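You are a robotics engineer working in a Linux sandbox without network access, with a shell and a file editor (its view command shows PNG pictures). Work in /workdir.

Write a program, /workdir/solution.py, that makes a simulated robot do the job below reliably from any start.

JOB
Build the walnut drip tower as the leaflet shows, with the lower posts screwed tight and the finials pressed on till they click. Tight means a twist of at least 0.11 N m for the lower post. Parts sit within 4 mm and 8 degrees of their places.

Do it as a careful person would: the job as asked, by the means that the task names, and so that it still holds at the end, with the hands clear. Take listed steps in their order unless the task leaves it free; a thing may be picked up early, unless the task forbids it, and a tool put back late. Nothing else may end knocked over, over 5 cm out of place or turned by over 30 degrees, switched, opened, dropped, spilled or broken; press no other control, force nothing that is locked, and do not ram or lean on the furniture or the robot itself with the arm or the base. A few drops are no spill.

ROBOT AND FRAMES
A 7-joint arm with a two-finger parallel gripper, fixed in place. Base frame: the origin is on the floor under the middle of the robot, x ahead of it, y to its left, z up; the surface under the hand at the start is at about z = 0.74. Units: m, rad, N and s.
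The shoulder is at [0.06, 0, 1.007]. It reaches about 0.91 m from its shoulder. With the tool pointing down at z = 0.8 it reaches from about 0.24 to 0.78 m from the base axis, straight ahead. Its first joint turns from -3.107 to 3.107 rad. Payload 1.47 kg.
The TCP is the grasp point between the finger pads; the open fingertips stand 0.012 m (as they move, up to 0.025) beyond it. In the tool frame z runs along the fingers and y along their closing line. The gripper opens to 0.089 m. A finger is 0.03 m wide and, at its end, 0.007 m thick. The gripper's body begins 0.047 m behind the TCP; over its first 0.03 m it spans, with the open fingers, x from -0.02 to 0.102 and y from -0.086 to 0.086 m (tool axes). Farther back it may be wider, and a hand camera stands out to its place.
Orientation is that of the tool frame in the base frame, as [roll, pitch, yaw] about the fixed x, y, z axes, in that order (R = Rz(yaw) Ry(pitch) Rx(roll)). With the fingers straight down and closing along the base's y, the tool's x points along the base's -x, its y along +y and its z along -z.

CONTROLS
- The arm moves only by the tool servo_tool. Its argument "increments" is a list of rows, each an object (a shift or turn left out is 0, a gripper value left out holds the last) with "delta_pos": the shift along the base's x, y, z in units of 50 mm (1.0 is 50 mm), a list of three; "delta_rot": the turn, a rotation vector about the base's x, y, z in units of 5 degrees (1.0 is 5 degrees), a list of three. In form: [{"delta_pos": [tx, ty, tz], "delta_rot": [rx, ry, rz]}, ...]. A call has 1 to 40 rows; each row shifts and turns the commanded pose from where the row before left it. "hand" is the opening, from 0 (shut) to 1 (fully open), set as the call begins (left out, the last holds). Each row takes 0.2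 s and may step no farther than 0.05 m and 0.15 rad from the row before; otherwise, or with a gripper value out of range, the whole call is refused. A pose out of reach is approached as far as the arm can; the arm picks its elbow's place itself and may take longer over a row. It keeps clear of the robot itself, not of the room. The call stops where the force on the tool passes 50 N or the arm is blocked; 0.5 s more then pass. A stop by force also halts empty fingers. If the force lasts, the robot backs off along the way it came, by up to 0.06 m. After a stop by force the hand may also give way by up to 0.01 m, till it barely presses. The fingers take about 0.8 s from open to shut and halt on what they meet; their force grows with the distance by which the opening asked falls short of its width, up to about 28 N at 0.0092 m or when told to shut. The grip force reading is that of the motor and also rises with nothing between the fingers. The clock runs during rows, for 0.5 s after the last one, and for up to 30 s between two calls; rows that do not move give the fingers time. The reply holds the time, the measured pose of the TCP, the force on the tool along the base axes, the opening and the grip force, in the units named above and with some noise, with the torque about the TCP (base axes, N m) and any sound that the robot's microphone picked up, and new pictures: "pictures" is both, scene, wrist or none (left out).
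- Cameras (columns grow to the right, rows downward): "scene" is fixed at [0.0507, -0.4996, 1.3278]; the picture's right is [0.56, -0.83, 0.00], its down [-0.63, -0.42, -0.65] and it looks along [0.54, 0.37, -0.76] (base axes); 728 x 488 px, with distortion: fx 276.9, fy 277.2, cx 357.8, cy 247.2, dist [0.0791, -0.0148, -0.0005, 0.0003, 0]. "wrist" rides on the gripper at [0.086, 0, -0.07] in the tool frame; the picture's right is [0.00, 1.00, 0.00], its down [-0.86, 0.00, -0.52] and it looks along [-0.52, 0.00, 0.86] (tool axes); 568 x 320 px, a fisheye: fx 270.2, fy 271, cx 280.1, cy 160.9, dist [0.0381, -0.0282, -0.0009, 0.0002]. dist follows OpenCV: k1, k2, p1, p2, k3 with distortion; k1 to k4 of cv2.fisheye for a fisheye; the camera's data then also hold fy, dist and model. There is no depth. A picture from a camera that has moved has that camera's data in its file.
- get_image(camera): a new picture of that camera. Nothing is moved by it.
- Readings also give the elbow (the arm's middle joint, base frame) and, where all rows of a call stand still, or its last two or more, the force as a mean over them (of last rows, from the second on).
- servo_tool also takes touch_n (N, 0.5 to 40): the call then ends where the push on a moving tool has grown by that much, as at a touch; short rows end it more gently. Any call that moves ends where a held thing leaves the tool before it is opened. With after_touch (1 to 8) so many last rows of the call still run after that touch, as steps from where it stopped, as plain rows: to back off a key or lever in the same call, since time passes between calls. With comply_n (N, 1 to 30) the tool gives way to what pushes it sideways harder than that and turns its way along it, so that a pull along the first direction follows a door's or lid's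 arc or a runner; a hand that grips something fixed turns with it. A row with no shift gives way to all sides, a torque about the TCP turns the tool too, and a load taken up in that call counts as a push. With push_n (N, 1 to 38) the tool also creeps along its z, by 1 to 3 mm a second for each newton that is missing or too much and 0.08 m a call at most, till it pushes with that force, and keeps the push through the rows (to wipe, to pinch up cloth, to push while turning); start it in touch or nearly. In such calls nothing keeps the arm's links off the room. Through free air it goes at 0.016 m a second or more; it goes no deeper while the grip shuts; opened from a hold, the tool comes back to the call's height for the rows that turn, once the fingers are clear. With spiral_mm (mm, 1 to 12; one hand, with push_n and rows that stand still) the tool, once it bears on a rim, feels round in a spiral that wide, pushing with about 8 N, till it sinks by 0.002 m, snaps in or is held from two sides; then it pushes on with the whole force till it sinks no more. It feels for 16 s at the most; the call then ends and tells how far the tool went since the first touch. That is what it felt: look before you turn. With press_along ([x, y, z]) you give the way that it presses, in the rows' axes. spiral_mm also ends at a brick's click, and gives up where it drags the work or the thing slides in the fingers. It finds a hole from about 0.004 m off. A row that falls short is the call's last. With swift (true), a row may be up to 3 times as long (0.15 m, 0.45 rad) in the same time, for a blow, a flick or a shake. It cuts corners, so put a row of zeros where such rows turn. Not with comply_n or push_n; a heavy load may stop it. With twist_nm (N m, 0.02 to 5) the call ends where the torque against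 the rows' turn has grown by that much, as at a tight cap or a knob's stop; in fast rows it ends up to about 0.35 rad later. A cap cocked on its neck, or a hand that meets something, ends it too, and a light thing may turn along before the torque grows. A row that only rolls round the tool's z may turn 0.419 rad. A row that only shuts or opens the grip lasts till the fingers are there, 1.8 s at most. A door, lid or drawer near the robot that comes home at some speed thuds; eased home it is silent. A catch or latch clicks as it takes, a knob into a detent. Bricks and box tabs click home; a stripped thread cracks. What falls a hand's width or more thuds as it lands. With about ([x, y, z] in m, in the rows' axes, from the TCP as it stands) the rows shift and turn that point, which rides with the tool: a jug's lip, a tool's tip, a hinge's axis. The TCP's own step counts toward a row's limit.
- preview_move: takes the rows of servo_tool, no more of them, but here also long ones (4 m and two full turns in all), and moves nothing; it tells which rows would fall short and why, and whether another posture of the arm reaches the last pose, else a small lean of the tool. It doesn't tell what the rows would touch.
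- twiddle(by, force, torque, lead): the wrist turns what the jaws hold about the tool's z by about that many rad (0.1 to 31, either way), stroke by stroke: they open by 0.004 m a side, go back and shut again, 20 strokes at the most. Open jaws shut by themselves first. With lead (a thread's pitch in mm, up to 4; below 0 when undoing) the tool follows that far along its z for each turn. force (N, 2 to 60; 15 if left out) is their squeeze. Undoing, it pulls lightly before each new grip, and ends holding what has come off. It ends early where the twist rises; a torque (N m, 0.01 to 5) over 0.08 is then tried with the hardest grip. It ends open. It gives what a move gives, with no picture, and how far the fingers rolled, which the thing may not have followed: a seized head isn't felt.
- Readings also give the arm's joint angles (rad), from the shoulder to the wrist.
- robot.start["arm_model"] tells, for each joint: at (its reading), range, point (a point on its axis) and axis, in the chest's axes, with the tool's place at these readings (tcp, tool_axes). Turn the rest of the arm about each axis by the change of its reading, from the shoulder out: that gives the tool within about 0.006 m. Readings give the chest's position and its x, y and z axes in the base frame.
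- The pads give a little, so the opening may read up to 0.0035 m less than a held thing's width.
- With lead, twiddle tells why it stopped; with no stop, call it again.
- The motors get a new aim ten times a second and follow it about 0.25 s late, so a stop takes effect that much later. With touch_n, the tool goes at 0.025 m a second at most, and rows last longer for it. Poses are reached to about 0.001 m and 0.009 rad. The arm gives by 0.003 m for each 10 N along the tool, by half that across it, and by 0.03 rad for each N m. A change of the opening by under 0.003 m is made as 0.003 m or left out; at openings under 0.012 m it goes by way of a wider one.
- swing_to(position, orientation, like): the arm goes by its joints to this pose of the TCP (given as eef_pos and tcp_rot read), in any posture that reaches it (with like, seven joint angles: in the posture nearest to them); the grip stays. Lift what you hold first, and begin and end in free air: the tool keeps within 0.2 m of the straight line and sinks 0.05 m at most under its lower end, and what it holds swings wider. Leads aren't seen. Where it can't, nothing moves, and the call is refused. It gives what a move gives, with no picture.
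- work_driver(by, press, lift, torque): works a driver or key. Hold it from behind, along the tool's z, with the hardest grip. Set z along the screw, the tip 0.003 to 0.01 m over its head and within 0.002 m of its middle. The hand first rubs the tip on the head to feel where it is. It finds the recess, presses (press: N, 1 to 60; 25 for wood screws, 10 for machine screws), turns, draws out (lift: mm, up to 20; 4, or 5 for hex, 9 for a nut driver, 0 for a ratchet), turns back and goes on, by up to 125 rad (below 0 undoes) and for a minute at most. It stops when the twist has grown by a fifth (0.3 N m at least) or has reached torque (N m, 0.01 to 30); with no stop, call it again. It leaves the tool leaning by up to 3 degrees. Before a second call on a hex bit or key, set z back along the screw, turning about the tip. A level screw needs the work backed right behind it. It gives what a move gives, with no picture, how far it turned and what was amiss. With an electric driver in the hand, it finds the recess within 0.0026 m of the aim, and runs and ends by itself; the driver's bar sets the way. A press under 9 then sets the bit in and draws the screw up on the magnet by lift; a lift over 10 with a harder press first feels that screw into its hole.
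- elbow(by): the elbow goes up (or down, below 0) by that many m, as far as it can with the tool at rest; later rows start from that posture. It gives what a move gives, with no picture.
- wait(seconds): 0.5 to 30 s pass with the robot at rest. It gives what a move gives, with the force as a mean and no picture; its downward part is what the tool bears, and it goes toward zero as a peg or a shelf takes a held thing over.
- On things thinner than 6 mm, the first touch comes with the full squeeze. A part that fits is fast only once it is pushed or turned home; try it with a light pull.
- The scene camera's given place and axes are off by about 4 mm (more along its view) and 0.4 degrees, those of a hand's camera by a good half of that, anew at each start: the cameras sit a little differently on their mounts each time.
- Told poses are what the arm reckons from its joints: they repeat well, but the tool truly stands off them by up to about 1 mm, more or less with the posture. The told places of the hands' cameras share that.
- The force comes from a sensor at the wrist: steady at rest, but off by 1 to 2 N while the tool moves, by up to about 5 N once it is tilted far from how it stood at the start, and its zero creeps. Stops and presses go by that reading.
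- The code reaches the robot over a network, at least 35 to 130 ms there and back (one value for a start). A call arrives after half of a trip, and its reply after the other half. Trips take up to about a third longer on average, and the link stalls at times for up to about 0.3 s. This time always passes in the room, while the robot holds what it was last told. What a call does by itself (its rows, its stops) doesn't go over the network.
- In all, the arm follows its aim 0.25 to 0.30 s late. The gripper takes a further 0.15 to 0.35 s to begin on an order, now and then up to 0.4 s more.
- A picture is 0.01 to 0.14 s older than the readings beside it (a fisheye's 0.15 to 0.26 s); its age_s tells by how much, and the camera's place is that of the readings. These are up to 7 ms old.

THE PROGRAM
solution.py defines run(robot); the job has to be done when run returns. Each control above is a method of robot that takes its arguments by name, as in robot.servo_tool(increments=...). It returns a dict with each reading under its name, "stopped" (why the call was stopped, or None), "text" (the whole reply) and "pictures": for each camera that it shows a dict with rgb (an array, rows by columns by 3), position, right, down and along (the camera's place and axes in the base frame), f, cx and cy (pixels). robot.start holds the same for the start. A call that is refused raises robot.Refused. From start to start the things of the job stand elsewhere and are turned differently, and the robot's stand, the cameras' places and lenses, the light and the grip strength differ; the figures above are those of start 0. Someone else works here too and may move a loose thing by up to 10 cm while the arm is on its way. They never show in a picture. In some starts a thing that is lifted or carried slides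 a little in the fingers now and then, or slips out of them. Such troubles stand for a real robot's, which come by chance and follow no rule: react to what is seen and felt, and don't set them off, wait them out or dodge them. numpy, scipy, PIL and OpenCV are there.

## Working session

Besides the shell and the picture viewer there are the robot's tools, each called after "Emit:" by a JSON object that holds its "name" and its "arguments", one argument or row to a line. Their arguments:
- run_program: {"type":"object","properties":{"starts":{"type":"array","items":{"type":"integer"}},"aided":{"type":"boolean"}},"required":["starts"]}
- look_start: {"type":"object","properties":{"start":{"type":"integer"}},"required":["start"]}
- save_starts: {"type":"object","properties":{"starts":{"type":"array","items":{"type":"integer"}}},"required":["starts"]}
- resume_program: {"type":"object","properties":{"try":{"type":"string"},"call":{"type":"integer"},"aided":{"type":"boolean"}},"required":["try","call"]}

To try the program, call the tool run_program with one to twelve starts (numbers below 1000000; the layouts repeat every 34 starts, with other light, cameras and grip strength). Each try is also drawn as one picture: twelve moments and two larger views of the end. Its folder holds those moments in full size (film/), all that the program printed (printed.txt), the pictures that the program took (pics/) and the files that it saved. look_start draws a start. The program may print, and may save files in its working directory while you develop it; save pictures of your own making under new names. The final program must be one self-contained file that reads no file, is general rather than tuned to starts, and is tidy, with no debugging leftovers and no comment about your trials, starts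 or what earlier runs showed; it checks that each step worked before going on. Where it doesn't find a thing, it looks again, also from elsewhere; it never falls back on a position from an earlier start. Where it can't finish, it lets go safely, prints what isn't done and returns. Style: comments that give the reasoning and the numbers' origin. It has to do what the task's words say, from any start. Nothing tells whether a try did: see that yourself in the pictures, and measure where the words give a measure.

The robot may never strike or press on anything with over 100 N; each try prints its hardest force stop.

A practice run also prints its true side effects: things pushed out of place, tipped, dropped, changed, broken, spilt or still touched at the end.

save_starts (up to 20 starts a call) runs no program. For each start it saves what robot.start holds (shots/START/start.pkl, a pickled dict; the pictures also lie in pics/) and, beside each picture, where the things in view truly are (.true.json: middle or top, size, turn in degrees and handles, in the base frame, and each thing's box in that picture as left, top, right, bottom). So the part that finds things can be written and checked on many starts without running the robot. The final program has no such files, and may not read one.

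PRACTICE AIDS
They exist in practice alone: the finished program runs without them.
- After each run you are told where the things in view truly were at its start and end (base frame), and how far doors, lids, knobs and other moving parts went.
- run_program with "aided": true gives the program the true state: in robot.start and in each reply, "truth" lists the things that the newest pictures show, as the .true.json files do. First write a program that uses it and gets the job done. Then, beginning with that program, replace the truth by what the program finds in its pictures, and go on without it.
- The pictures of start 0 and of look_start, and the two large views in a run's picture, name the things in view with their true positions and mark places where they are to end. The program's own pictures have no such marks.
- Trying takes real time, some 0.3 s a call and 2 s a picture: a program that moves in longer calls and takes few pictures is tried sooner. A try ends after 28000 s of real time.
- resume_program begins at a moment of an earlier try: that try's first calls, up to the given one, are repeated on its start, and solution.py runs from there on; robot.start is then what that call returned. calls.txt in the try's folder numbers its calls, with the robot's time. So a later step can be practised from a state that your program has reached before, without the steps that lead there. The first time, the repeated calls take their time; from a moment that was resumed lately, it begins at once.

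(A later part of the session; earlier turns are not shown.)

```bash
cd /workdir; cat src/50_find.py
```

```text
# ------------------------------------------------------------ finding parts

class Chart:
    """The table from above: for each cell and colour, the share of the pictures that show it there."""
    CELL = 3 * MM
    CORNER = np.array([-0.25, -0.9, TABLE + 0.008])

    def __init__(self, views):
        x, y = np.mgrid[0:1.4:self.CELL, 0:1.9:self.CELL]
        self.points = self.CORNER + np.stack([x, y, 0 * x], -1)
        seen, votes = np.zeros(x.shape), {tint: np.zeros(x.shape, np.float32) for tint in TINTS}
        for view in views:
            uv = view.project(self.points)
            weight = view.shows(uv) * unit(view.told.p - self.points)[..., 2] ** 2
            seen += weight
            colours = view.colours(uv)
            for tint in TINTS:
                votes[tint] += weight * tinted(colours, tint)
        self.seen = seen > 0.1
        for tint in TINTS:
            votes[tint] *= self.seen / (seen + 1e-6)
        self.share = votes

    def disc(self, diameter):
        return cv2.getStructuringElement(cv2.MORPH_ELLIPSE, (int(diameter / self.CELL) | 1,) * 2)

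    def patches(self, mask, least_width):
        """The outlines of a mask's patches, largest first."""
        mask = cv2.morphologyEx(mask.astype(np.uint8), cv2.MORPH_OPEN, self.disc(least_width))
        outlines = cv2.findContours(mask, cv2.RETR_EXTERNAL, cv2.CHAIN_APPROX_SIMPLE)[0]
        return sorted(outlines, key=cv2.contourArea, reverse=True)

    def table_top(self):
        """The space over the table, which is the rectangle round the green patches."""
        green = [patch for patch in self.patches(self.share["table"] > 0.6, 0.04)
                 if cv2.contourArea(patch) * self.CELL ** 2 > 0.008]
        if not green:
            raise Trouble("the table is nowhere to be seen")
        pose, size = self.rectangle(np.vstack(green))
        return Thing(Board("table", [*size / MM, 400], [], None), pose.raised(-0.1))

    def rectangle(self, patch):
        """The pose of the rectangle round a patch, with y along its length, and its size."""
        (y, x), (along_y, along_x), angle = cv2.minAreaRect(patch)
        yaw = (90 * (along_x > along_y) - angle) * DEG
        return (Pose([*self.CORNER[:2] + self.CELL * np.array([x, y]), TABLE], turn(UP * yaw)),
                np.sort([along_x, along_y]) * self.CELL)

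    def trays(self, table):
        patches = self.patches((self.share["tray"] > 0.4) & (table.distance(self.points) < 0), 0.009)
        return [Thing(TRAY, pose) for pose, size in map(self.rectangle, patches)
                if abs(size - 2 * TRAY.half[:2]).max() < 0.06]

    def clutter(self, table, known):
        """Boxes, square to the table, round whatever else takes up a hand's width of it."""
        other = (table.distance(self.points) < 0) & self.seen & (self.share["table"] < 0.1)
        for thing in known:
            other[other] = thing.distance(self.points[other]) > 0.012
        boxes = []
        for patch in self.patches(other, 0.07):
            corners = table.pose.local(self.points[patch[:, 0, 1], patch[:, 0, 0]])[:, :2]
            middle = table.pose.apply([*(corners.min(0) + corners.max(0)) / 2, 0])
            if np.ptp(corners, axis=0).min() > 0.095:
                boxes.append(Thing(Board("bin", [*np.ptp(corners, axis=0) / MM, 100], [], None),
                                   Pose([*middle[:2], TABLE], table.pose.R)))
        return boxes

    def spots(self, tint, fallen, table):
        """Places, one tile apart, near which a part of this colour may be."""
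        area = table.distance(self.points) < 0
        if tint != "glass" or fallen:
            area = area & (sum(self.share[name] for name in tint.split()) > 0.35)
        step = int(TILE / self.CELL)
        near = cv2.dilate((area & self.seen).astype(np.uint8), np.ones((step + 4, step + 4), np.uint8))
        return self.points[::step, ::step][near[::step, ::step] > 0]


TILE = 0.045


def lattice(reach, step, heights=(0,)):
    """Small offsets to every side."""
    steps = np.arange(-reach, reach + step / 2, step)
    return np.array(list(product(steps, steps, heights)))


def resting(shape, tilt, yaw, spot):
    """The shape with its middle over a spot and its lowest point on it."""
    R = turn(UP * yaw) @ turn([0, tilt, 0])
    return Thing(shape, Pose(spot - R @ shape.middle * [1, 1, 0] + UP * shape.depth_below(R[:, 2]), R))


def gleam_share(thing, views, others):
    """How much of a glass's mouth shows as a line that is brighter than both its sides."""
    points, tangents = circle(thing.shape.outside[-1, 0] - 1 * MM, thing.shape.height)
    points, tangents, hits, count = thing.pose.apply(points), tangents @ thing.pose.R.T, 0, 10
    for view in views:
        uv = view.project(points)
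        along = unit(view.project(points + 1e-4 * tangents) - uv)
        line, *sides = (sum(view.at(view.tone, uv + k * along + side * along[:, ::-1] * [1, -1]).mean(-1)
                            for k in (-1.5, 0, 1.5)) / 3 for side in (0, -2.5, 2.5))
        shown = view.shows(uv) & ~hidden(points, view.told.p, others)
        hits, count = hits + (shown & (line > np.maximum(*sides) + 0.5)).sum(), count + shown.sum()
    return hits / count


def veil_share(thing, views, others):
    """How much of a lying glass's flanks is paler just inside the outline than just outside."""
    hits, count = 0, 10
    for view in views:
        points, tangents = outline([thing], view, others)
        points = points[abs(tangents @ thing.pose.axis) > 0.9]
        if len(points):
            outward_ = unit(thing.pose.local(points) * [1, 1, 0]) @ thing.pose.R.T
            inside, outside = (sum(view.at(view.tone, view.project(points + outward_ * side * k * MM))[:, 2] for k in (2, 3, 4))
                               for side in (-1, 1))
            hits, count = hits + (inside > outside + 6).sum(), count + len(points)
    return hits / count


def colour_share(thing, views, others=()):
    """How much of the thing shows in its own colour; the pin of a post, which tells its ends apart, counts extra."""
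    def share(points, tint):
        points, hits, count = thing.pose.apply(points), 0, 0
        for view in views:
            uv = view.project(points)
            shown = view.shows(uv) & ~hidden(points, view.told.p, others)
            hits, count = hits + (tinted(view.colours(uv), tint) & shown).sum(), count + shown.sum()
        return hits / count if count else 0.7

    shape = thing.shape
    if shape in (LOWER_POST, UPPER_POST):
        pin = np.outer(shape.height - np.arange(3, 16, 2) * MM, UP)
        return share(shape.core, shape.colour) * min(1.0, 0.6 + share(pin, "brass glint"))
    return share(shape.core, shape.colour)


def settle(thing, views, others=(), shift=0.004, lean=0.03):
    """Fit a thing that is roughly placed, and rate the result by its edges and its colour."""
    near = best_views(views, thing.middle, 4)
    if not near:
        return Thing(thing.shape, thing.pose)
    (thing,), support = fit([thing], near, [shift] * 3 + [lean, lean, max(lean, 0.03)], others)
    if tint_of(thing) == "any":
        return Thing(thing.shape, thing.pose, support * min(1.0, gleam_share(thing, near, others) / 0.55))
    if tint_of(thing) == "glass":
        return Thing(thing.shape, thing.pose, support * min(1.0, veil_share(thing, near, others) / 0.7) ** 2)
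    return Thing(thing.shape, thing.pose, support * min(1.0, colour_share(thing, near, others) / 0.9) ** 2)


def polish(thing, views, others):
    """The best fit near that of a fallen thing. A fit sticks to the edges it first meets, so other leans are tried."""
    def refit(swing):
        middle = Pose(best.middle)
        guess = Thing(thing.shape, middle.nudged(np.r_[0, 0, 0, swing]) @ middle.inverse() @ best.pose)
        offsets = lattice(0.008, 0.002, np.arange(-8, 9, 4) * MM)
        guess.pose = guess.pose.shifted(offsets[match(guess, near, offsets, 1).argmax()])
        return settle(guess, views, others, 0.003, 0.12)

    best, near = settle(thing, views, others, 0.003, 0.12), best_views(views, thing.middle, 4)
    for _ in range(4 if near else 0):
        step = min(0.007 / thing.shape.bound, 0.4)
        across = heading(bearing(best.pose.axis) + np.pi / 2)
        swings = [axis * side * step for axis in (across, cross(across, best.pose.axis)) for side in (-1, 1)]
        swings += [0 * UP] + [axis * np.pi for axis in (across, UP) if thing.shape.round]
        better = max(map(refit, swings), key=lambda trial: trial.rating)
        best, gain = max(best, better, key=lambda trial: trial.rating), better.rating - best.rating
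        if gain < 0.01:
            break
    return best


def search(shape, views, spots, tilts, others, possible):
    """The best possible fits of a shape that rests near one of the spots, each with its rating.

    Without tilts it is taken to stand there. With them it has fallen, and may lie up to 2 cm higher on other things.
    """
    offsets, blur = (lattice(0.024, 0.004, (0, 0.009, 0.018)), 2) if tilts else (lattice(0.024, 0.002), 0)
    # From one yaw to the next, the ends move by about 8 mm.
    attitudes = [(tilt, yaw) for tilt in np.array(tilts or [0]) * DEG for yaw in
                 np.linspace(0, 2 * np.pi, int(1 + np.sin(tilt) * max(12, 2 * np.pi * shape.bound / 0.009)), False)]
    guesses = []
    for spot in spots:
        near = best_views(views, spot + UP * min(shape.radius, shape.height / 2), 3)
        if not shape.round:
            # A board's round middle is found first, then the way it is turned.
            score = match(Thing(shape.hub, Pose(spot)), near, offsets, blur / 2)
            turned = [resting(shape, 0, yaw, spot + offsets[score.argmax()]) for yaw in np.arange(0, np.pi, 3 * DEG)]
            guesses += [(match(thing, near, np.zeros((1, 3)), blur)[0], thing) for thing in turned if score.max() > 0.06]
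            continue
        for tilt, yaw in attitudes:
            thing = resting(shape, tilt, yaw, spot)
            score = match(thing, near, offsets, blur)
            guesses.append((score.max(), Thing(shape, thing.pose.shifted(offsets[score.argmax()]))))
    found, tried = [], []
    for _, guess in sorted(guesses, key=lambda guess: -guess[0]):
        if len(tried) < (30 if tilts else 10) and possible(guess) and not any(
                np.linalg.norm(guess.middle - old.middle) < 0.012 and angle_between(guess.pose.axis, old.pose.axis) < 0.4
                for old in tried):
            tried.append(guess)
            found.append(settle(guess, views, others, lean=0.15 if tilts else 0.03))
    found.sort(key=lambda thing: -thing.rating)
    if tilts:
        found = [polish(thing, views, others) for thing in found[:4]]
    return sorted(filter(possible, found), key=lambda thing: -thing.rating)


def measure_hold(view, held):
    """How a part sits in the fingers: as expected, or else slid and swung between the pads.

    Poses are in the tool frame. Returns the pose, whether the part has slid, and how well it fits.
    """
    hand, shape = view.hand, held.shape
    pinch = hand @ Pose([0, 0, tip_depth(view.width) - 0.005])
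    expected = Thing(shape, hand @ held.pose)
    (kept,), support = fit([expected], [view], [0.0007, 0.0006, 0.0005, 0.005, 0.008, 0.005], pivot=pinch)
    across = hand.R[:, 1]
    down = unit(across * across[2] - UP)
    steps = np.arange(-4, 4.1, 0.5) * MM
    offsets = np.array([down * d + cross(down, across) * s for d in steps for s in steps[3:-3]])
    guesses = []
    for slide, swing in product((0, 0.008, 0.016, 0.024), np.arange(-24, 25, 2) * DEG):
        pose = (pinch.nudged(np.r_[down * slide, across * swing]) @ pinch.inverse()) @ expected.pose
        # Of poses that look alike, the one that asks for the least sideways creep and swing is the likeliest.
        score = match(Thing(shape, pose), [view], offsets) * (1 - 30 * abs(offsets @ cross(down, across)) - 0.25 * abs(swing))
        guesses.append((score.max(), Thing(shape, pose.shifted(offsets[score.argmax()]))))
    fits = [fit([guess], [view], [0.001, 0.0006, 0.002, 0.005, 0.03, 0.005], pivot=pinch)
            for _, guess in sorted(guesses, key=lambda guess: -guess[0])[:4]]
    (moved,), better = max(fits, key=lambda result: result[1])
    # One picture hardly tells a shift along its line of sight, so sideways creep needs clear proof.
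    motion = moved.pose @ expected.pose.inverse()
    creep = abs((motion.apply(pinch.p) - pinch.p) @ cross(down, across))
    ends = np.array([0 * UP, shape.height * UP])
    slid = (better > support + 0.01 + 30 * creep
            and np.linalg.norm(moved.pose.apply(ends) - kept.pose.apply(ends), axis=1).max() > 1.5 * MM)
    return hand.inverse() @ (moved if slid else kept).pose, slid, max(support, better)
```

```bash
cd /workdir; cat src/60_plan.py
```

```text
# --------------------------------------------------------- choosing a grasp

# Where a part is pinched, in mm: the width there, the height of that place, and
# how far the fingertips may reach past it (the deepest hold first).
# The rubber ring would squash across, so it is taken by its wall, off its axis:
# the edges of the 30 mm finger inside meet the bore 11 mm from the middle.
Band = namedtuple("Band", "width height depths asides off", defaults=[(0, 5, -5, 9, -9), 0])
BANDS = {LOWER_POST: [Band(20, 120, (20, 14))], UPPER_POST: [Band(20, 126, (20, 14))],
         CARAFE: [Band(49.5, 97, (16, 11))], COVER: [Band(54, 14, (10, 6))],
         SHELF: [Band(58, 8, (10, 6))], RING: [Band(15.7, 14, (4, 3), (0,), 19.1)],
         BREW_GLASS: [Band(56, 86, (16, 10))], FILTER: [Band(12, 56, (10, 7))],
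         DISH: [Band(59, 15, (11, 7))],
         FINIAL: [Band(21, 11, (9, 6)), Band(21, 14, (6, 4, 2.5), (0, 6, -6, 9, -9, -11, -13))],
         VALVE: [Band(48, 46, (9, 4)), Band(35, 33, (5, 3))],
         WATER_GLASS: [Band(59, 88, (16, 10))], LID: [Band(18, 26, (11, 7))]}

# hand: the hand's pose in the part's frame. back: how far it draws back to be clear of the part.
Grasp = namedtuple("Grasp", "hand width opening back balls cost")
Plan = namedtuple("Plan", "thing grasp pick cost")


def padded_balls(width):
    """The hand with a margin of 4 mm on all but the fingers, whose place is known best."""
    balls = hand_balls(width)
    balls[balls[:, 3] > 0.01, 3] += 4 * MM
    return balls


def grasps(shape, leans):
    """The ways to hold a part, the best first: upright, deep, and in the middle of the pads."""
    options = []
    for order, band in enumerate(BANDS[shape]):
        width = band.width * MM
        for lean, depth, aside, play, along in product(leans, band.depths, band.asides, (12, 6),
                                                       (0,) if shape.round else (0, -30)):
            # Off the middle of the pads, the fingers keep away from a wall, or their lower corner from the floor.
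            pinch = np.array([aside * MM, 0, tip_depth(width) - depth * MM])
            hand = hand_pose([along * MM, band.off * MM, band.height * MM], 0, lean)
            hand = hand.shifted(-hand.R @ pinch)
            cost = (abs(lean) / (25 * DEG) + 0.3 * band.depths.index(depth) + abs(aside / 12) ** 2 + 0.3 * (play < 12)
                    + order + abs(along) / 60)
            options.append((cost, hand, width, width + play * MM))
    for cost, hand, width, opening in sorted(options, key=lambda option: option[0]):
        balls = hand_balls(width + 2 * MM)
        if (shape.distance(hand.apply(balls[:, :3])) - balls[:, 3]).min() > 0:
            back = tip_depth(opening) - hand.local(shape.skin)[:, 2].min() + 0.018
            yield Grasp(hand, width, opening, back, np.vstack([padded_balls(width), padded_balls(opening)]), cost)


def spins(shape, pose):
    """The poses that are one and the same for this part, and in which the fingers close about on the level."""
    if not shape.round:
        return [pose, pose @ Pose([0, 0, 0], turn(UP * np.pi))]
    if np.sin(pose.tilt) < 0.15:
        return [pose @ Pose([0, 0, 0], turn(UP * yaw)) for yaw in np.arange(0, 6.2, 7.5 * DEG)]
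    R = turn(UP * bearing(pose.axis)) @ turn([0, pose.tilt, 0])
    return [Pose(pose.p, R @ turn(UP * (side + roll) * DEG)) for side in (0, 180) for roll in (0, -22, 22)]


def best_hold(room, poses, grasp, lift, ignore):
    """Of a part's poses, the one that suits the hand best, as (cost, pose); None if none does."""
    hands = [pose @ grasp.hand for pose in poses]
    arm = postures(hands)
    costs = (0.12 * abs(arm.angles[:, 6]) + 0.1 * abs(arm.angles[:, 4]) + np.maximum(0, 1 - arm.spare / 0.02)
             + [4 * abs(hand.R[2, 1]) for hand in hands] + CHANCE.uniform(0, room.whim, len(hands)))
    usable = [k for k in np.argsort(costs) if arm.spare[k] > 0.003 and hands[k].axis[2] < 0.05]
    if not usable:
        return None
    best = None
    for k in np.array(usable)[room.gaps([hands[k] for k in usable], grasp.balls, ignore) > 0.8 * MM]:
        if best and costs[k] >= best[0]:
            break
        # A little higher the floor no longer counts, and what is left is the room at the sides.
        ways = [hands[k].raised(h) for h in np.linspace(0.008, lift, int(lift / 0.012) + 2)]
        ways += [backed(hands[k], d) for d in np.linspace(0.012, grasp.back, int(grasp.back / 0.012) + 1)]
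        gap = room.gap(ways, grasp.balls, ignore)
        cost = costs[k] + 2 * max(0, 1 - gap / (8 * MM))
        if gap > 0.8 * MM and (not best or cost < best[0]):
            best = cost, poses[k]
    return best


def skin_balls(thing):
    skin = thing.pose.apply(thing.shape.skin)
    return np.c_[skin, np.zeros(len(skin))]


def plan_move(room, start, thing, lift, places, hover, leans):
    """One grasp that serves both for taking a thing and for setting it in one of the places; or None."""
    best, dead_ends = Plan(None, None, None, np.inf), 0
    for grasp in grasps(thing.shape, leans):
        if grasp.cost + 0.3 >= best.cost or dead_ends > 5:
            break
        pick = best_hold(room, spins(thing.shape, thing.pose), grasp, lift, [thing])
        place = pick and best_hold(room, places, grasp, hover, [thing])
        if place and grasp.cost + pick[0] + place[0] < best.cost:
            hand = pick[1] @ grasp.hand
            laden = np.vstack([padded_balls(grasp.width), skin_balls(Thing(thing.shape, grasp.hand.inverse()))])
            if (room.route(start, backed(hand, grasp.back), padded_balls(grasp.opening))
                    and room.route(hand.raised(lift), place[1].raised(hover) @ grasp.hand, laden, [thing])):
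                best = Plan(thing, grasp, pick[1], grasp.cost + pick[0] + place[0])
            else:
                dead_ends += 1
    return best if best.thing else None


def respun(shape, pose, like):
    """The same pose of a part, spun about its axis to be as near as possible to another."""
    if shape.round:
        return Pose(pose.p, turn(cross(like.axis, pose.axis) / np.sinc(angle_between(like.axis, pose.axis) / np.pi)) @ like.R)
    return max(spins(shape, pose), key=lambda spun: spun.R[:, 0] @ like.R[:, 0])
```

```bash
cd /workdir; sed -n 1,380p src/70_job.py
```

```text
# ------------------------------------------------------------------ the job

# The leaflet's steps, in mm. side: which post the part sits on. seat: the height
# of its foot over the table. entry: how much higher it stands when it rests on
# the rim of its mate. hover: from how much higher it can come in sideways.
# mate: the part that centres it, as an index into the tower (0 is the base).
Step = namedtuple("Step", "shape side seat entry hover mate")
STEPS = [Step(LOWER_POST, -1, 18, 10, 25, 0), Step(LOWER_POST, 1, 18, 10, 25, 0),
         Step(CARAFE, 0, 18, 2.5, 25, 0), Step(COVER, 0, 110, 8, 24, 3),
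         Step(SHELF, 0, 140, 35, 48, 0), Step(RING, 0, 142, 8, 26, 5),
         Step(BREW_GLASS, 0, 134, 13, 36, 6), Step(FILTER, 0, 162, 66, 80, 7),
         Step(DISH, 0, 222, 6, 22, 7),
         Step(UPPER_POST, -1, 150, 25, 38, 1), Step(UPPER_POST, 1, 150, 25, 38, 2),
         Step(SHELF, 0, 278, 20, 33, 0),
         Step(FINIAL, -1, 288, 10, 24, 10), Step(FINIAL, 1, 288, 10, 24, 11),
         Step(RING, 0, 280, 8, 26, 12), Step(VALVE, 0, 256, 14, 52, 15),
         Step(WATER_GLASS, 0, 285, 18, 31, 16), Step(LID, 0, 374, 7, 20, 17)]

# The parts that are easiest to tell come first, and then rule out their places for the others.
LISTING = [[SHELF], [RING], [LID], [COVER], [DISH], [FILTER], [LOWER_POST], [UPPER_POST], [VALVE], [FINIAL],
           [CARAFE, WATER_GLASS, BREW_GLASS]]
HOLDER_OF = dict(zip((BREW_GLASS, VALVE, WATER_GLASS), HOLDERS))
# The tilts, in degrees, at which a part that has fallen over comes to rest.
ANY_TILT = tuple(range(0, 181, 20))
RESTING_TILTS = {LOWER_POST: (0, 66, 78, 90, 102, 114), UPPER_POST: (0, 66, 78, 90, 102, 114),
                 CARAFE: (0, 18, 90, 105, 120, 180), COVER: ANY_TILT, SHELF: (0,), RING: ANY_TILT, DISH: ANY_TILT, LID: ANY_TILT,
                 FILTER: (0, 20, 40, 70, 90, 108, 126, 145), FINIAL: (0, 60, 90, 120, 180), VALVE: (40, 62, 80, 100, 125, 180),
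                 BREW_GLASS: (46, 62, 77, 90, 105, 180), WATER_GLASS: (46, 62, 77, 90, 105, 180)}
SMALL_LEANS = np.array([0, 8, -8, 16, -16, 24, -24, 32, 38, 44, 50]) * DEG
ALL_LEANS = np.arange(-160, 161, 10) * DEG
UPRIGHT_POST = Thing(LOWER_POST, next(grasps(LOWER_POST, [0])).hand.inverse())     # as the hand holds it for screwing


def leans_for(thing):
    return ALL_LEANS[abs(ALL_LEANS) < 1.3] if thing.pose.tilt > 8 * DEG else SMALL_LEANS


def least_rating(shape):
    """Below this a fit is taken for chance; glass shows weakly at best."""
    return 0.15 if shape.colour == "glass" else 0.25


def overlap(a, b):
    """Whether two things would have to pass through each other, or one lies in the other's hollow."""
    apart = a.middle - b.middle
    return (np.linalg.norm(apart) < min(a.shape.radius, b.shape.radius, 0.03) and abs(apart[2]) < 0.4 * (a.shape.height + b.shape.height)
            or min(a.distance(b.pose.apply(b.shape.core)).min(), b.distance(a.pose.apply(a.shape.core)).min()) < -3 * MM)


def camera_pose(eye, yaw, slant=0.0):
    """The hand's pose that has its camera at eye, looking down, or back toward the hand by slant."""
    pose = hand_pose([0, 0, 0], yaw, LENS_TILT - slant)
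    return pose.shifted(eye - pose.apply(LENS.p))


class Builder:
    def __init__(self, robot):
        self.robot, self.arm, self.room, self.camera = robot, Arm(robot), Room(), Camera()
        self.held = None            # the part in the hand, with its pose in the tool frame as last seen
        self.grasp = None           # how it was taken, or how it has sat since it last slid
        self.trays, self.holders = [], []

    # ---- moving and looking

    def balls(self, width=None):
        balls = [padded_balls(w) for w in (self.arm.width, width) if w is not None]
        return np.vstack(balls + ([skin_balls(self.held)] if self.held else []))

    def view(self):
        return View(self.camera, self.arm.reply["pictures"]["wrist"], self.arm.pose, self.arm.width)

    def move(self, poses, **options):
        """Follow poses, watching the part in the hand. True if nothing stopped the arm."""
        through = self.arm.follow(poses, **options)
        if self.held and (not through or self.arm.width < self.grasp.width - 4 * MM):
            # Fingers that have lost their part need a moment to shut.
            self.arm.read(self.robot.wait(seconds=1.0))
        if self.held and self.arm.width < 3 * MM:
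            lost, self.held = self.carried(), None
            raise Lost(f"the {lost.shape.name} has slipped out of the fingers", lost)
        if self.held and self.arm.width < self.grasp.width - 4 * MM:
            self.follow_fall()
            raise Trouble(f"the {self.held.shape.name} has slipped and is barely held")
        return through

    def follow_fall(self):
        """The fingers have caught a falling part by a narrower place, such as a post's pin: find how it hangs now."""
        shape, balls = self.held.shape, hand_balls(self.arm.width + 4 * MM)
        poses = (self.arm.pose.inverse() @ self.carried().pose.raised(-fall) for fall in np.arange(0, 0.2, MM))
        pose = next(pose for pose in poses if (shape.distance(pose.local(balls[:, :3])) - balls[:, 3]).min() > 0)
        self.held, self.grasp = Thing(shape, pose), self.grasp._replace(hand=pose.inverse(), width=self.arm.width)
        self.check_hold(self.rise(0.035))

    def feel(self, goal, force=5, step=0.003):
        """Go straight and slowly toward a pose, until something is touched. True if nothing was."""
        return self.move(line(self.arm.aim, goal, step), touch_n=force)

    def go(self, goal, width=None):
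        """Go to a pose by a free way, and take a picture there."""
        legs = self.room.route(self.arm.aim, goal, self.balls(width), laden=bool(self.held))
        if not legs:
            raise Trouble("there is no free way for the arm")
        poses = [pose for leg in legs for pose in arc(*leg, 0.035 if self.held else 0.045)]
        if not self.move(poses, rest=3, width=width, look=True) or np.linalg.norm(self.arm.pose.p - goal.p) > 0.01:
            raise Trouble("the arm was stopped on its way")
        view = self.view()
        self.arm.lift_elbow()
        return view

    def free(self, hand, width=None, gap=0.012):
        return postures([hand]).spare[0] > 0.006 and self.room.gap([hand], self.balls(width)) > gap

    def side_view(self, hand, width=None):
        """A picture from beside a pose of the hand, to go with one from that pose; none if there is no room."""
        options = [backed(hand, back).shifted(hand.R[:, 1] * side) for side in (0.07, -0.07) for back in (0.02, 0.06)]
        options = [pose for pose in options if self.free(pose, width, 0.018)]
        options.sort(key=lambda pose: np.linalg.norm(pose.p - self.arm.pose.p))
        return [self.go(pose, width) for pose in options[:1]]

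    def others(self, *things):
        return [thing for thing in self.room.things if thing not in things]

    def floor(self, spot):
        """The height of the table or the tray at a place."""
        return TABLE + TRAY.FLOOR * any(TRAY.beyond(tray.pose.local(spot)) < 0 for tray in self.trays)

    # ---- taking stock

    def survey(self, offset=0.0):
        """Pictures of the whole table from above, along a zigzag of places round the robot."""
        stations = []
        for k, angle in enumerate((np.arange(-65, 86, 15) + offset) * DEG):
            radius = (0.60, 0.33)[k % 2]
            options = [camera_pose(SHOULDER * [1, 1, 0] + heading(angle) * radius + UP * z, angle)
                       for z in (1.15, 1.22, 1.30)]
            stations += [pose for pose in options if self.free(pose, 0.0, 0.04)][:1]
        if outward(self.arm.pose.p) > 10 * DEG:
            stations.reverse()
        return [self.go(pose, 0.0) for pose in stations]

    def take_stock(self):
        # Until the table has been seen, the hand keeps above the tallest parts, the posts.
        overhead = Thing(Board("scene camera", (120, 120, 200), [], None),
                         Pose(self.robot.start["pictures"]["scene"]["position"]).raised(-0.05))
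        self.room.fixtures = [overhead, Thing(Board("unseen", (1600, 2000, 190), [], None), Pose([1.0, 0, TABLE]))]
        self.arm.shift(UP * max(0.0, 1.10 - self.arm.pose.p[2]), 0.045, width=0.0)
        self.arm.unwind(from_polar([outward(self.arm.pose.p), 0.36, 1.12, 0, 0.2, 0]))
        views = self.survey()
        pixels = np.vstack([view.rgb[view.clear > 0][::20] for view in views])
        green = (pixels[:, 1] > 1.08 * pixels[:, 0]) & (pixels[:, 1] > 1.05 * pixels[:, 2]) & (pixels[:, 1] > 60)
        self.camera.gain = TABLE_GREEN / np.median(pixels[green], 0)
        chart = Chart(views)
        self.room.table = chart.table_top()
        self.trays = chart.trays(self.room.table)
        found = self.candidates(BASE, views, chart, ())
        if not found:
            raise Trouble("the base is nowhere to be seen")
        base = found[0]
        # Behind the table stands a higher bench with the leaflet, so the hand keeps this side of the far edge.
        far = self.room.table.pose.R[:, 0] * np.sign(self.room.table.pose.R[:, 0] @ self.room.table.pose.p)
        bench = Thing(Board("bench", (400, 3000, 650), [], None), self.room.table.pose.shifted(far * (self.room.table.shape.half[0] + 0.21)))
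        self.room.bins = chart.clutter(self.room.table, self.trays + [base])
        self.room.fixtures = [overhead, bench] + self.trays + self.room.bins
        self.room.tower = [base]
        self.calibrate(views)
        for tray in self.trays:
            self.refit_tray(tray, views, 0.005, (6, 4, 3, 2, 1.5))
        for shapes in LISTING:
            self.list_parts(shapes, views, chart)
        if any(self.missing(step.shape) for step in STEPS):
            # A part that isn't on the chart could be knocked over, so it is looked for before anything else is done.
            views = self.survey(offset=7)
            chart = Chart(views)
            for shapes in LISTING:
                self.list_parts(shapes, views, chart)
        for shape in HOLDERS:
            self.holders += self.candidates(shape, views, chart, (), 0.35)[:1]
        rests = {LOWER_POST: COLLAR, UPPER_POST: COLLAR, SHELF: RIBS}
        self.room.fixtures += self.holders + [
            Thing(rests[thing.shape], Pose([*thing.middle[:2], self.floor(thing.middle)], turn(UP * thing.pose.yaw)))
            for thing in self.room.loose if thing.shape in rests]

    def refit_tray(self, tray, views, spread, reaches):
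        tray.pose = fit([tray], views, [spread, spread, 0, 0, 0, 4 * spread], self.others(tray), reaches)[0][0].pose

    def calibrate(self, views):
        """Find how the camera sits on its mount, from pictures of the base all round."""
        base = self.room.tower[0]
        views = best_views(views, base.middle, 4)
        for yaw, z in ((-2.0, 1.0), (-1.4, 0.935), (0.2, 0.935), (2.0, 0.935)):
            hand = hand_pose([*base.pose.p[:2], z], outward(base.pose.p) + yaw)
            views += [self.go(pose, 0.0) for pose in [hand] if self.free(pose)]
        base = Thing(BASE, Pose([*base.pose.p[:2], TABLE], turn(UP * base.pose.yaw)))
        self.room.tower, _ = fit([base], views, [0.005, 0.005, 0.0003, 0, 0, 0.05], mount=[0.003] * 3 + [0.005] * 3,
                                 reaches=(8, 6, 4, 3, 2, 1.5, 1.2, 1.2))

    def candidates(self, shape, views, chart, tilts, least=None, near=None):
        """Things of a shape that the pictures show and that are not known yet, the surest first."""
        def possible(thing):
            return (self.room.table.distance(thing.middle) < -5 * MM and not any(overlap(thing, old) for old in known)
                    and not any(box.distance(thing.middle * [1, 1, 0] + UP * (TABLE + 0.05)) < -0.03 for box in self.room.bins))

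        known = self.room.loose + self.room.tower
        # The shelves lie 7 mm above their tray, and a part that was dropped may lie on the base or a shelf.
        spots = [np.r_[spot[:2], self.floor(spot) + 0.005 * (shape is SHELF)] for spot in chart.spots(shape.colour, bool(tilts), self.room.table)]
        spots += [board.pose.apply([x, y, board.shape.height]) for board in self.room.tower if not board.shape.round
                  for x in TILE * np.arange(-1.5, 2) for y in (-TILE, 0, TILE) if abs(y) < board.shape.half[1]]
        spots = [spot for spot in spots if near is None or np.linalg.norm((spot - near)[:2]) < 0.2]
        found = []
        for thing in search(shape, views, spots, tilts, known + self.trays, possible):
            if thing.rating > (least or least_rating(shape)) and not any(overlap(thing, old) for old in found):
                found.append(thing)
        return found

    def missing(self, shape):
        return sum(step.shape is shape for step in STEPS) - sum(thing.shape is shape for thing in self.room.things)

    def list_parts(self, shapes, views, chart, near=None):
        """Add the parts of some shapes that are still unaccounted for: standing, or failing that tipped over."""
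        for doubtful in (False, True):
            found = []
            for shape in shapes:
                if self.missing(shape) > 0:
                    # Parts mostly stand, so such a fit counts for more; a first round takes only those that are sure.
                    least = least_rating(shape) * (1 if doubtful else 1.4)
                    found += [(thing.rating * 1.25, thing) for thing in self.candidates(shape, views, chart, (), least, near)]
                    if doubtful:
                        found += [(thing.rating, thing) for thing in self.candidates(shape, views, chart, RESTING_TILTS[shape], least, near)]
            for _, thing in sorted(found, key=lambda pair: -pair[0]):
                if self.missing(thing.shape) > 0 and not any(overlap(thing, old) for old in self.room.loose):
                    self.room.loose.append(thing)

    def look_round(self, point):
        """Pictures of a place from above it, to the left, nearer the robot and to the right."""
        views, toward = [], outward(point)
        for side in (-1.9, np.pi, 1.9):
            options = [camera_pose(point * [1, 1, 0] + heading(toward + side) * 0.09 + UP * z, toward, slant)
                       for z in (1.04, 1.12, 1.2, 1.28, 1.36) for slant in (0, -0.3) if z > point[2] + 0.15]
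            views += [self.go(pose, 0.0) for pose in [pose for pose in options if self.free(pose, 0.0, 0.03)][:1]]
        return views

    def hunt(self, shape, near):
        """Look for a part that isn't where it was: in its seat, round that place, and then all over the table."""
        views, step = self.look_round(near), self.step
        if views and step.shape is shape:
            seated = self.remeasure(Thing(shape, self.seat(step)), views)
            if seated and seated.rating > least_rating(shape) + 0.06:
                self.room.loose.append(seated)
        if views:
            self.list_parts([shape], views, Chart(views), near)
        if self.missing(shape) > 0:
            views = self.survey(offset=CHANCE.uniform(0, 15))
            self.list_parts([shape], views, Chart(views))

    # ---- taking a part

    def remeasure(self, thing, views):
        """A known thing as new pictures show it, or None if it is no longer there."""
        others = self.others(thing)
        near = lattice(0.003, 0.001)
        guess = Thing(thing.shape, thing.pose.shifted(near[match(thing, views, near).argmax()]))
        lean = 0.02 if np.sin(thing.pose.tilt) < 0.1 else 0.1
        (guess,), _ = fit([guess], views, [0.003, 0.003, 0.002, lean, lean, lean], others, (6, 4))
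        guess = settle(guess, views, others, 0.002, lean)
        return guess if guess.rating > least_rating(thing.shape) else None

    def grounded(self, thing, views):
        """A thing that stands on the table or a tray is known better by that than by the pictures."""
        floor = self.floor(thing.middle)
        if thing.pose.tilt > 3 * DEG or abs(thing.pose.p[2] - floor) > 4 * MM:
            return thing
        upright = Thing(thing.shape, Pose([*thing.middle[:2], floor], turn(UP * thing.pose.yaw)))
        return fit([upright], views, [0.002, 0.002, 0.0003, 0.004, 0.004, 0.02], self.others(thing))[0][0]

    def over_base(self, thing):
        skin = self.room.tower[0].pose.local(thing.pose.apply(thing.shape.skin))
        return (abs(skin[:, :2]) < BASE.half[:2]).all(1).any()

    def lift_for(self, thing):
        """How far a thing has to rise to be clear of its holder or seat, and of low neighbours."""
        hovers = [step.hover * MM for step in STEPS if step.shape is thing.shape and self.over_base(thing)]
        return max(hovers + [0.055 if thing.shape is VALVE else 0.035])

    def plan(self, thing, places, hover, leans):
        return plan_move(self.room, self.arm.aim, thing, self.lift_for(thing), places, hover, leans)

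    def grip(self, plan):
        """Look at a loose thing from close by, and close the fingers on it."""
        thing, grasp, shape = plan.thing, plan.grasp, plan.thing.shape
        approach = backed(plan.pick @ grasp.hand, grasp.back)
        views = self.side_view(approach, grasp.opening) + [self.go(approach, grasp.opening)]
        seen = self.remeasure(thing, views)
        self.room.loose.remove(thing)
        if not seen or not self.remeasure(seen, views[-1:]):
            raise Lost(f"the {shape.name} isn't where it was", thing)
        seen = self.grounded(seen, views)
        for tray in self.trays:
            if abs(TRAY.beyond(tray.pose.local(seen.middle))) < shape.radius + 0.025:
                self.refit_tray(tray, views, 0.001, (3, 2, 1.5))
        hand = respun(shape, seen.pose, plan.pick) @ grasp.hand
        if self.room.gap([hand], grasp.balls) < -0.5 * MM:
            self.room.loose.append(seen)
            raise Trouble(f"the {shape.name} needs another grasp")
        self.arm.straight(backed(hand, grasp.back - 0.005), rest=1)
        if self.feel(backed(hand, 0.006), 6, 0.005):
            self.feel(hand, 6)
        if np.linalg.norm(self.arm.pose.p - hand.p) < 3 * MM:
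            self.arm.grip(0.0)
        self.grasp = grasp
        if abs(self.arm.width - grasp.width) > 3 * MM:
            self.let_go()
            raise Lost(f"the fingers have missed the {shape.name}", seen)
        # The pads centre and straighten the part along their closing line.
        self.held = Thing(shape, grasp.hand.inverse().shifted((hand.p - self.arm.pose.p) @ hand.R * [1, 0, 1]))
        self.grasp = grasp._replace(hand=self.held.pose.inverse())

    def take(self, plan):
        self.grip(plan)
        self.check_hold(self.rise(self.lift_for(plan.thing)))

    def rise(self, height):
        """Go straight up, and take a picture there."""
        if not self.move(line(self.arm.aim, self.arm.aim.raised(height), 0.012), rest=3, look=True):
            raise Trouble("the arm was stopped as it rose")
        return self.view()

    def carried(self):
        return Thing(self.held.shape, self.arm.pose @ self.held.pose)

    def check_hold(self, view):
        """Measure how the part sits in the fingers. True if it has slid."""
        pose, slid, self.support = measure_hold(view, Thing(self.held.shape, self.grasp.hand.inverse()))
        self.held = Thing(self.held.shape, pose)
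        if slid:
            self.grasp = self.grasp._replace(hand=pose.inverse())
        return slid

    def let_go(self):
        """Open the fingers and draw the hand back, with a picture from there."""
        self.held = None
        self.arm.grip(self.grasp.opening)
        self.arm.straight(backed(self.arm.aim, self.grasp.back), 0.015, rest=3, look=True)
        return self.view()

    # ---- setting a part down

    def carry(self, places, hover, grasp):
        """Carry the held part to just over the place that suits the hand best; returns the picture from there."""
        for _ in range(3):
            best = best_hold(self.room, places, self.grasp, hover, []) or best_hold(self.room, places, grasp, hover, [])
            if not best:
                break
            view = self.go(best[1].raised(hover) @ self.held.pose.inverse())
            # After a small slide, lining up will do.
            self.check_hold(view)
            if angle_between(self.carried().pose.axis, best[1].axis) < 4 * DEG:
                return best[1], view
        raise Trouble(f"the {self.held.shape.name} sits too askew in the fingers")

    def insert(self, seat, entry, slack, push, tries):
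        """Lower the held part onto its seat; where it lands on the rim, try again a little to each side.

        It is seated once it stands less than slack too high. Returns whether it is.
        """
        over = respun(self.held.shape, seat, self.carried().pose).raised(entry + 2.5 * MM) @ self.held.pose.inverse()
        # The readings of these short steps steady the aim.
        if not all(self.feel(over.raised(height), step=0.005) for height in (0.006, 0.004, 0.002, 0)):
            return False
        around = [heading(a + r) * r * MM for r in (0.9, 1.8, 2.7) for a in np.arange(0, 6.2, 1.05 / r ** 0.5)]
        for aside in around[:tries]:
            self.feel(self.arm.aim.raised(-entry - 4.5 * MM), push)
            if self.carried().pose.p[2] < seat.p[2] + slack:
                return True
            self.move(line(self.arm.aim, self.arm.aim.raised(max(over.p[2] - self.arm.aim.p[2], 0)), 0.004), rest=1)
            if not self.feel(over.shifted(aside)):
                break
        return False
```

```bash
cd /workdir; sed -n 381,760p src/70_job.py
```

```text
    def set_in(self, locate, entry, slack, push, hover, view):
        """Insert the held part where locate finds its seat in a picture; if it won't go, look again and try longer."""
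        for tries in (1, 7, 24):
            seat = locate(view)
            if self.insert(seat, entry, slack, push, tries):
                return
            view = self.rise(max(seat.p[2] + hover - self.carried().pose.p[2], 0.012))
            self.check_hold(view)
        raise Trouble(f"the {self.held.shape.name} doesn't go into its place")

    def clearance(self, spots, ignore):
        """How far spots are from the nearest thing, and from the nearest thing or rim of a tray."""
        low = spots * [1, 1, 0] + UP * (TABLE + 0.015)
        room = np.min([other.distance(low) for other in self.others(ignore, *self.trays)], 0)
        return room, np.min([abs(TRAY.beyond(tray.pose.local(low))) for tray in self.trays] + [room], 0)

    def free_spots(self, ignore=None):
        """A few places well within reach that have the most room round them; a tray's rim stops what rolls."""
        grid = product(*(np.arange(0.06 - half, half - 0.06, 0.015) for half in self.room.table.shape.half[:2]), [0])
        spots = np.array([[*point[:2], self.floor(point)] for point in self.room.table.pose.apply(list(grid))])
        room, rims = self.clearance(spots, ignore)
        merit = (np.minimum(room, 0.1) - 2 * np.maximum(0.06 - rims, 0) + 0.02 * (spots[:, 2] > TABLE)
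                 - 0.2 * abs(np.linalg.norm((spots - SHOULDER)[:, :2], axis=1) - 0.5))
        chosen = []
        for spot in spots[np.argsort(-merit)]:
            if len(chosen) < 3 and all(np.linalg.norm(spot - old) > 0.08 for old in chosen):
                chosen.append(spot)
        return chosen

    def rests(self, shape, ignore=None):
        """Sets of poses in which a part may be left on a free spot: standing if it can stand, else lying."""
        spots = self.free_spots(ignore)
        for tilt in np.array({VALVE: (61, 80, 95, 105), BREW_GLASS: (90,)}.get(shape, (0, 90))) * DEG:
            yaws = np.arange(0, 6.2, 30 * DEG) if tilt or not shape.round else [0]
            yield [pose for spot in spots for yaw in yaws for pose in spins(shape, resting(shape, tilt, yaw, spot).pose)]

    def set_down(self, places):
        """Leave the held part at one of some free places, and see how it has settled."""
        shape = self.held.shape
        place, _ = self.carry(places, 0.025, self.grasp)
        self.feel(self.arm.aim.raised(-0.035), 4)
        self.let_go()
        self.room.loose.append(Thing(shape, place))
        if place.tilt > 8 * DEG:
            self.rise(0.04)
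            raise Lost(f"the {shape.name} was laid down to be taken anew", self.room.loose.pop())

    def put_aside(self, thing):
        """Move a part to a free spot, if it can be reached."""
        for places in self.rests(thing.shape, thing):
            plan = self.plan(thing, places, 0.025, ALL_LEANS)
            if plan:
                self.take(plan)
                self.set_down(places)
                return True
        return False

    def nudge(self, thing):
        """With the shut fingertips, push a part that is hemmed in 3 cm toward open room, if that can be done."""
        def room_after(shift):
            return self.clearance(skin + shift, thing)[1].min()

        skin, balls = thing.pose.apply(thing.shape.skin), padded_balls(0)
        ways = [way for way in map(heading, np.arange(0, 6.2, 15 * DEG))
                if min(room_after(way * 0.01), room_after(way * 0.02)) > room_after(0) - MM < room_after(way * 0.03) - 5 * MM]
        # A little chance in the choice keeps a push that has failed from being tried over and over.
        ways.sort(key=lambda way: CHANCE.uniform(0, 0.008) - room_after(way * 0.03))
        heights = [height for height in (0.003, 0.013) if self.floor(thing.middle) + height + 4 * MM < skin[:, 2].max()]
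        for way, aside, height, lean, spin in product(ways, (0, 0.008, -0.008, 0.016, -0.016), heights,
                                                      (0, 0.25, 0.5), (90, -90, 0, 180)):
            tip = np.r_[thing.middle[:2], self.floor(thing.middle) + height + 0.015 * np.sin(lean)] + cross(way, UP) * aside
            hand = backed(hand_pose(tip, bearing(way) + spin * DEG, lean), tip_depth(0))
            while (thing.distance(hand.apply(balls[:, :3])) - balls[:, 3]).min() < 2 * MM:
                hand = hand.shifted(-way * 2 * MM)
            end = hand.shifted(way * 0.032)
            if (self.room.gap(line(hand.raised(0.06), hand, 0.004), balls) > MM
                    and self.room.gap(line(hand, end, 0.004) + line(end, end.raised(0.06), 0.01), balls, [thing]) > MM):
                self.go(hand.raised(0.06), 0.0)
                if self.feel(hand):
                    self.feel(end)
                self.rise(0.06)
                return

    def put_in_holder(self, thing):
        """Stand a glass or the valve in its holder, if that can be done with one grasp."""
        shape = thing.shape
        holder = next((holder for holder in self.holders if holder.shape is HOLDER_OF.get(shape)), None)
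        if not holder:
            return False
        holder = Thing(holder.shape, Pose([*holder.middle[:2], self.floor(holder.middle)]))
        places, hover = spins(shape, holder.pose), holder.shape.height + 0.014
        plan = self.plan(thing, places, hover, ALL_LEANS)
        if not plan:
            return False

        def locate(view):
            return fit([holder], [view], [0.002, 0.002, 0, 0, 0, 0], [self.carried()], (6, 4, 3, 2))[0][0].pose

        self.take(plan)
        self.set_in(locate, 0.013, 0.005, 5, hover, self.carry(places, hover, plan.grasp)[1])
        self.room.loose.append(self.carried())
        self.let_go()
        return True

    def free_hand(self):
        """Get rid of the held part without harm: on a free spot, or at worst gently right where the hand is."""
        shape = self.held.shape
        for places in self.rests(shape):
            if self.held and best_hold(self.room, places, self.grasp, 0.025, []):
                self.set_down(places)
        if self.held:
            self.feel(self.arm.aim.raised(TABLE - self.arm.aim.p[2]), 4, 0.005)
            left = self.carried()
            self.let_go()
            raise Lost(f"the {shape.name} was left where it was", left)

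    # ---- building

    @property
    def step(self):
        return STEPS[len(self.room.tower) - 1]

    def seat(self, step):
        """Where a step's part belongs, going by how its mate really stands."""
        base, mate = self.room.tower[0], self.room.tower[step.mate]
        pose = base.pose @ Pose([step.side * POST_X, 0, step.seat * MM])
        if step.mate:
            pose.p[:2] = mate.pose.apply(UP * mate.shape.height)[:2]
        elif step.shape is SHELF:
            left, right = [t.pose.apply(UP * t.shape.height) for t in self.room.tower
                           if t.shape in (LOWER_POST, UPPER_POST)][-2:]
            pose = Pose([*(left + right)[:2] / 2, pose.p[2]], turn(UP * bearing(right - left)))
        return pose

    def refit_tower(self, views):
        """Bring the tower in line with pictures. Near parts count most, as they show largest."""
        others = self.room.loose + ([self.carried()] if self.held else [])
        solid = [thing for thing in self.room.tower if thing.shape.colour != "glass"]
        moved, support = fit(solid, views, [0.002, 0.002, 0, 0, 0, 0.02], others, (6, 4, 3, 2, 1.5))
        motion = moved[0].pose @ solid[0].pose.inverse()
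        self.room.tower = [Thing(thing.shape, motion @ thing.pose) for thing in self.room.tower]
        return support

    def screw_down(self):
        """Turn a lower post until its twist rises to 0.15 N m, a third more than is asked."""
        post = self.carried()
        if self.held.pose.tilt < np.pi - 2 * DEG or np.linalg.norm(self.held.middle - UPRIGHT_POST.middle) > 4 * MM:
            # The wrist turns about the tool's axis, so a leaning or slipped hold has to be changed first.
            self.let_go()
            self.room.loose.append(post)
            plan = plan_move(self.room, self.arm.aim, post, 0.01, spins(LOWER_POST, post.pose), 0.01, [0])
            if not plan:
                raise Trouble("the lower post is out of reach for the upright hand")
            self.grip(plan)
        for _ in range(4):
            self.arm.read(self.robot.twiddle(by=30, force=20, torque=0.15, lead=1.0))
            if "torque asked" in self.arm.reply["text"]:
                return
        self.room.loose.append(post)
        self.let_go()
        raise Trouble("the lower post doesn't tighten")

    def press_home(self, finial):
        """Press a finial on with the shut fingertips, as the pads would slide on it. True if it has clicked."""
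        for lean in SMALL_LEANS:
            press = hand_pose(UP * FINIAL.height, 0, lean)
            press = Grasp(backed(press, tip_depth(0)), 0, 0, 0.02, padded_balls(0), 0)
            best = best_hold(self.room, spins(FINIAL, finial.pose), press, 0.02, [finial])
            if best:
                break
        else:
            raise Trouble("the finial is out of reach for pressing")
        over = best[1].raised(0.02) @ press.hand
        self.go(over, 0.0)
        # A push fit takes 35 N at most, and arm and fingers together give by 7 mm for each 10 N.
        for force in (25, 33, 40):
            if "snap" not in self.arm.heard:
                self.feel(over.raised(-0.06), force, 0.002)
                self.arm.straight(over, 0.01)
        return "snap" in self.arm.heard

    def inspect(self, step, views):
        """See that the part just set stands in its place, and add it to the tower."""
        def in_place(thing):
            return thing and np.linalg.norm(thing.middle - expected.middle) < 3.5 * MM and thing.pose.tilt < 5 * DEG

        shape, known = step.shape, list(self.room.loose)
        self.room.tower.append(Thing(shape, self.seat(step)))
        try:
            views += self.side_view(self.arm.pose)
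            self.refit_tower(views)
            if not in_place(self.remeasure(expected := self.room.tower[-1], views)):
                views = self.look_round(expected.middle) or views
        finally:
            expected = self.room.tower.pop()
        seen = self.remeasure(expected, views)
        if seen and not in_place(seen):
            self.room.loose.append(seen)
            raise Trouble(f"the {shape.name} sits askew")
        if not seen:
            # It was felt to go in, so it counts as in place unless it turns up elsewhere.
            self.hunt(shape, expected.middle)
            if any(thing not in known and not overlap(thing, expected) for thing in self.room.loose):
                raise Trouble(f"the {shape.name} has fallen off")
            self.room.loose = known
        # The seat leaves the part a millimetre of play, and the carafe's ring a little more.
        play = (2 if shape is CARAFE else 0.7) * MM
        placed, _ = fit([expected], views, [play, play, 0.0003, 0.008, 0.008, 0.01], self.others(), (5, 4, 3, 2, 1.5))
        self.room.tower += placed

    def in_turn(self):
        """The loose parts in the order of their use: of two alike, one on the base or else the farther goes first."""
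        return sorted(self.room.loose, key=lambda thing: -np.linalg.norm((thing.middle - SHOULDER)[:2]) - self.over_base(thing))

    def mount(self, step):
        """Fetch a step's part and set it in its place, or at least bring it where that can be done."""
        def locate(view):
            self.refit_tower([view])
            return self.seat(step)

        shape, hover = step.shape, step.hover * MM
        parts = [thing for thing in self.in_turn() if thing.shape is shape]
        if not parts:
            raise Lost(f"no {shape.name} is to be seen", Thing(shape, self.seat(step)))
        places = spins(shape, self.seat(step))
        for thing in parts[:1] if self.over_base(parts[0]) else parts:
            if thing.pose.tilt > 8 * DEG and self.put_in_holder(thing):
                return
            plan = self.plan(thing, places, hover, leans_for(thing))
            if plan:
                break
        else:
            if any(self.put_aside(thing) for thing in parts):
                return
            self.nudge(parts[0])
            self.room.loose.remove(parts[0])
            raise Lost(f"the {shape.name} can't be grasped where it is", parts[0])
        self.take(plan)
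        self.arm.heard = ""
        # A lower post or a finial stands 3 mm high until it is screwed or pressed home.
        slack, push = (6.5, 8) if shape in (LOWER_POST, FINIAL) else (np.clip(0.6 * step.entry, 3, 5), 5)
        self.set_in(locate, step.entry * MM, slack * MM, push, hover, self.carry(places, hover, plan.grasp)[1])
        if shape is LOWER_POST:
            self.screw_down()
        placed = self.carried()
        view = self.let_go()
        if shape is FINIAL:
            self.room.loose.append(placed)
            clicked = self.press_home(placed)
            self.room.loose.remove(placed)
            if not clicked:
                raise Lost("the finial doesn't click", placed)
            self.room.tower.append(Thing(shape, self.seat(step)))
        else:
            self.inspect(step, [view])

    def shut_in(self):
        """The parts from which the tower will keep the arm by the time they are needed."""
        parts, base, later = self.in_turn(), self.room.tower[0], Room()
        later.fixtures, later.tower = self.room.fixtures, list(self.room.tower)
        for step in STEPS[len(self.room.tower) - 1:]:
            for thing in [thing for thing in parts if thing.shape is step.shape][:1]:
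                parts.remove(thing)
                if step is not self.step and not any(
                        best_hold(later, spins(thing.shape, thing.pose), grasp, self.lift_for(thing), [])
                        for grasp in grasps(thing.shape, leans_for(thing))):
                    yield thing
            later.tower.append(Thing(step.shape, base.pose @ Pose([step.side * POST_X, 0, step.seat * MM])))

    def clear_way(self):
        """Move one part that lies on the base or would get shut in, if there is one. True if one was moved."""
        on_base = [thing for thing in self.room.loose if thing.shape is not self.step.shape and self.over_base(thing)]
        return any(self.put_in_holder(thing) or self.put_aside(thing) for thing in on_base + list(self.shut_in()))

    def build(self):
        self.take_stock()
        setbacks, lost = 0, None
        while len(self.room.tower) <= len(STEPS):
            done = len(self.room.tower)
            try:
                if self.held:
                    self.free_hand()
                elif lost:
                    thing, lost = lost, None
                    self.hunt(thing.shape, thing.middle)
                elif not self.clear_way():
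                    self.mount(self.step)
            except Trouble as trouble:
                print(f"Step {done}: {trouble}.")
                lost = getattr(trouble, "thing", lost)
            setbacks = 0 if len(self.room.tower) > done else setbacks + 1
            self.room.whim = 1.5 * (setbacks > 5)
            if setbacks > 20:
                raise Trouble(f"the {self.step.shape.name} could not be set in place")

    def withdraw(self):
        """Leave the hand empty, high up and near the robot."""
        if self.held:
            with suppress(Trouble):
                self.free_hand()
        for radius, height in product((0.3, 0.45), (1.25, 1.32)):
            with suppress(Trouble):
                self.go(from_polar([outward(self.arm.pose.p), radius, height, 0, 0, 0]))
                return


class Lost(Trouble):
    """A part is not where it was thought to be."""

    def __init__(self, message, thing):
        super().__init__(message)
        self.thing = thing


def run(robot):
    builder = Builder(robot)
    try:
        builder.build()
    except (Trouble, robot.Refused) as trouble:
        left = STEPS[max(len(builder.room.tower) - 1, 0):]
        print(f"Giving up: {trouble}. Not in place:", ", ".join(step.shape.name for step in left))
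    with suppress(robot.Refused):
        builder.withdraw()
```

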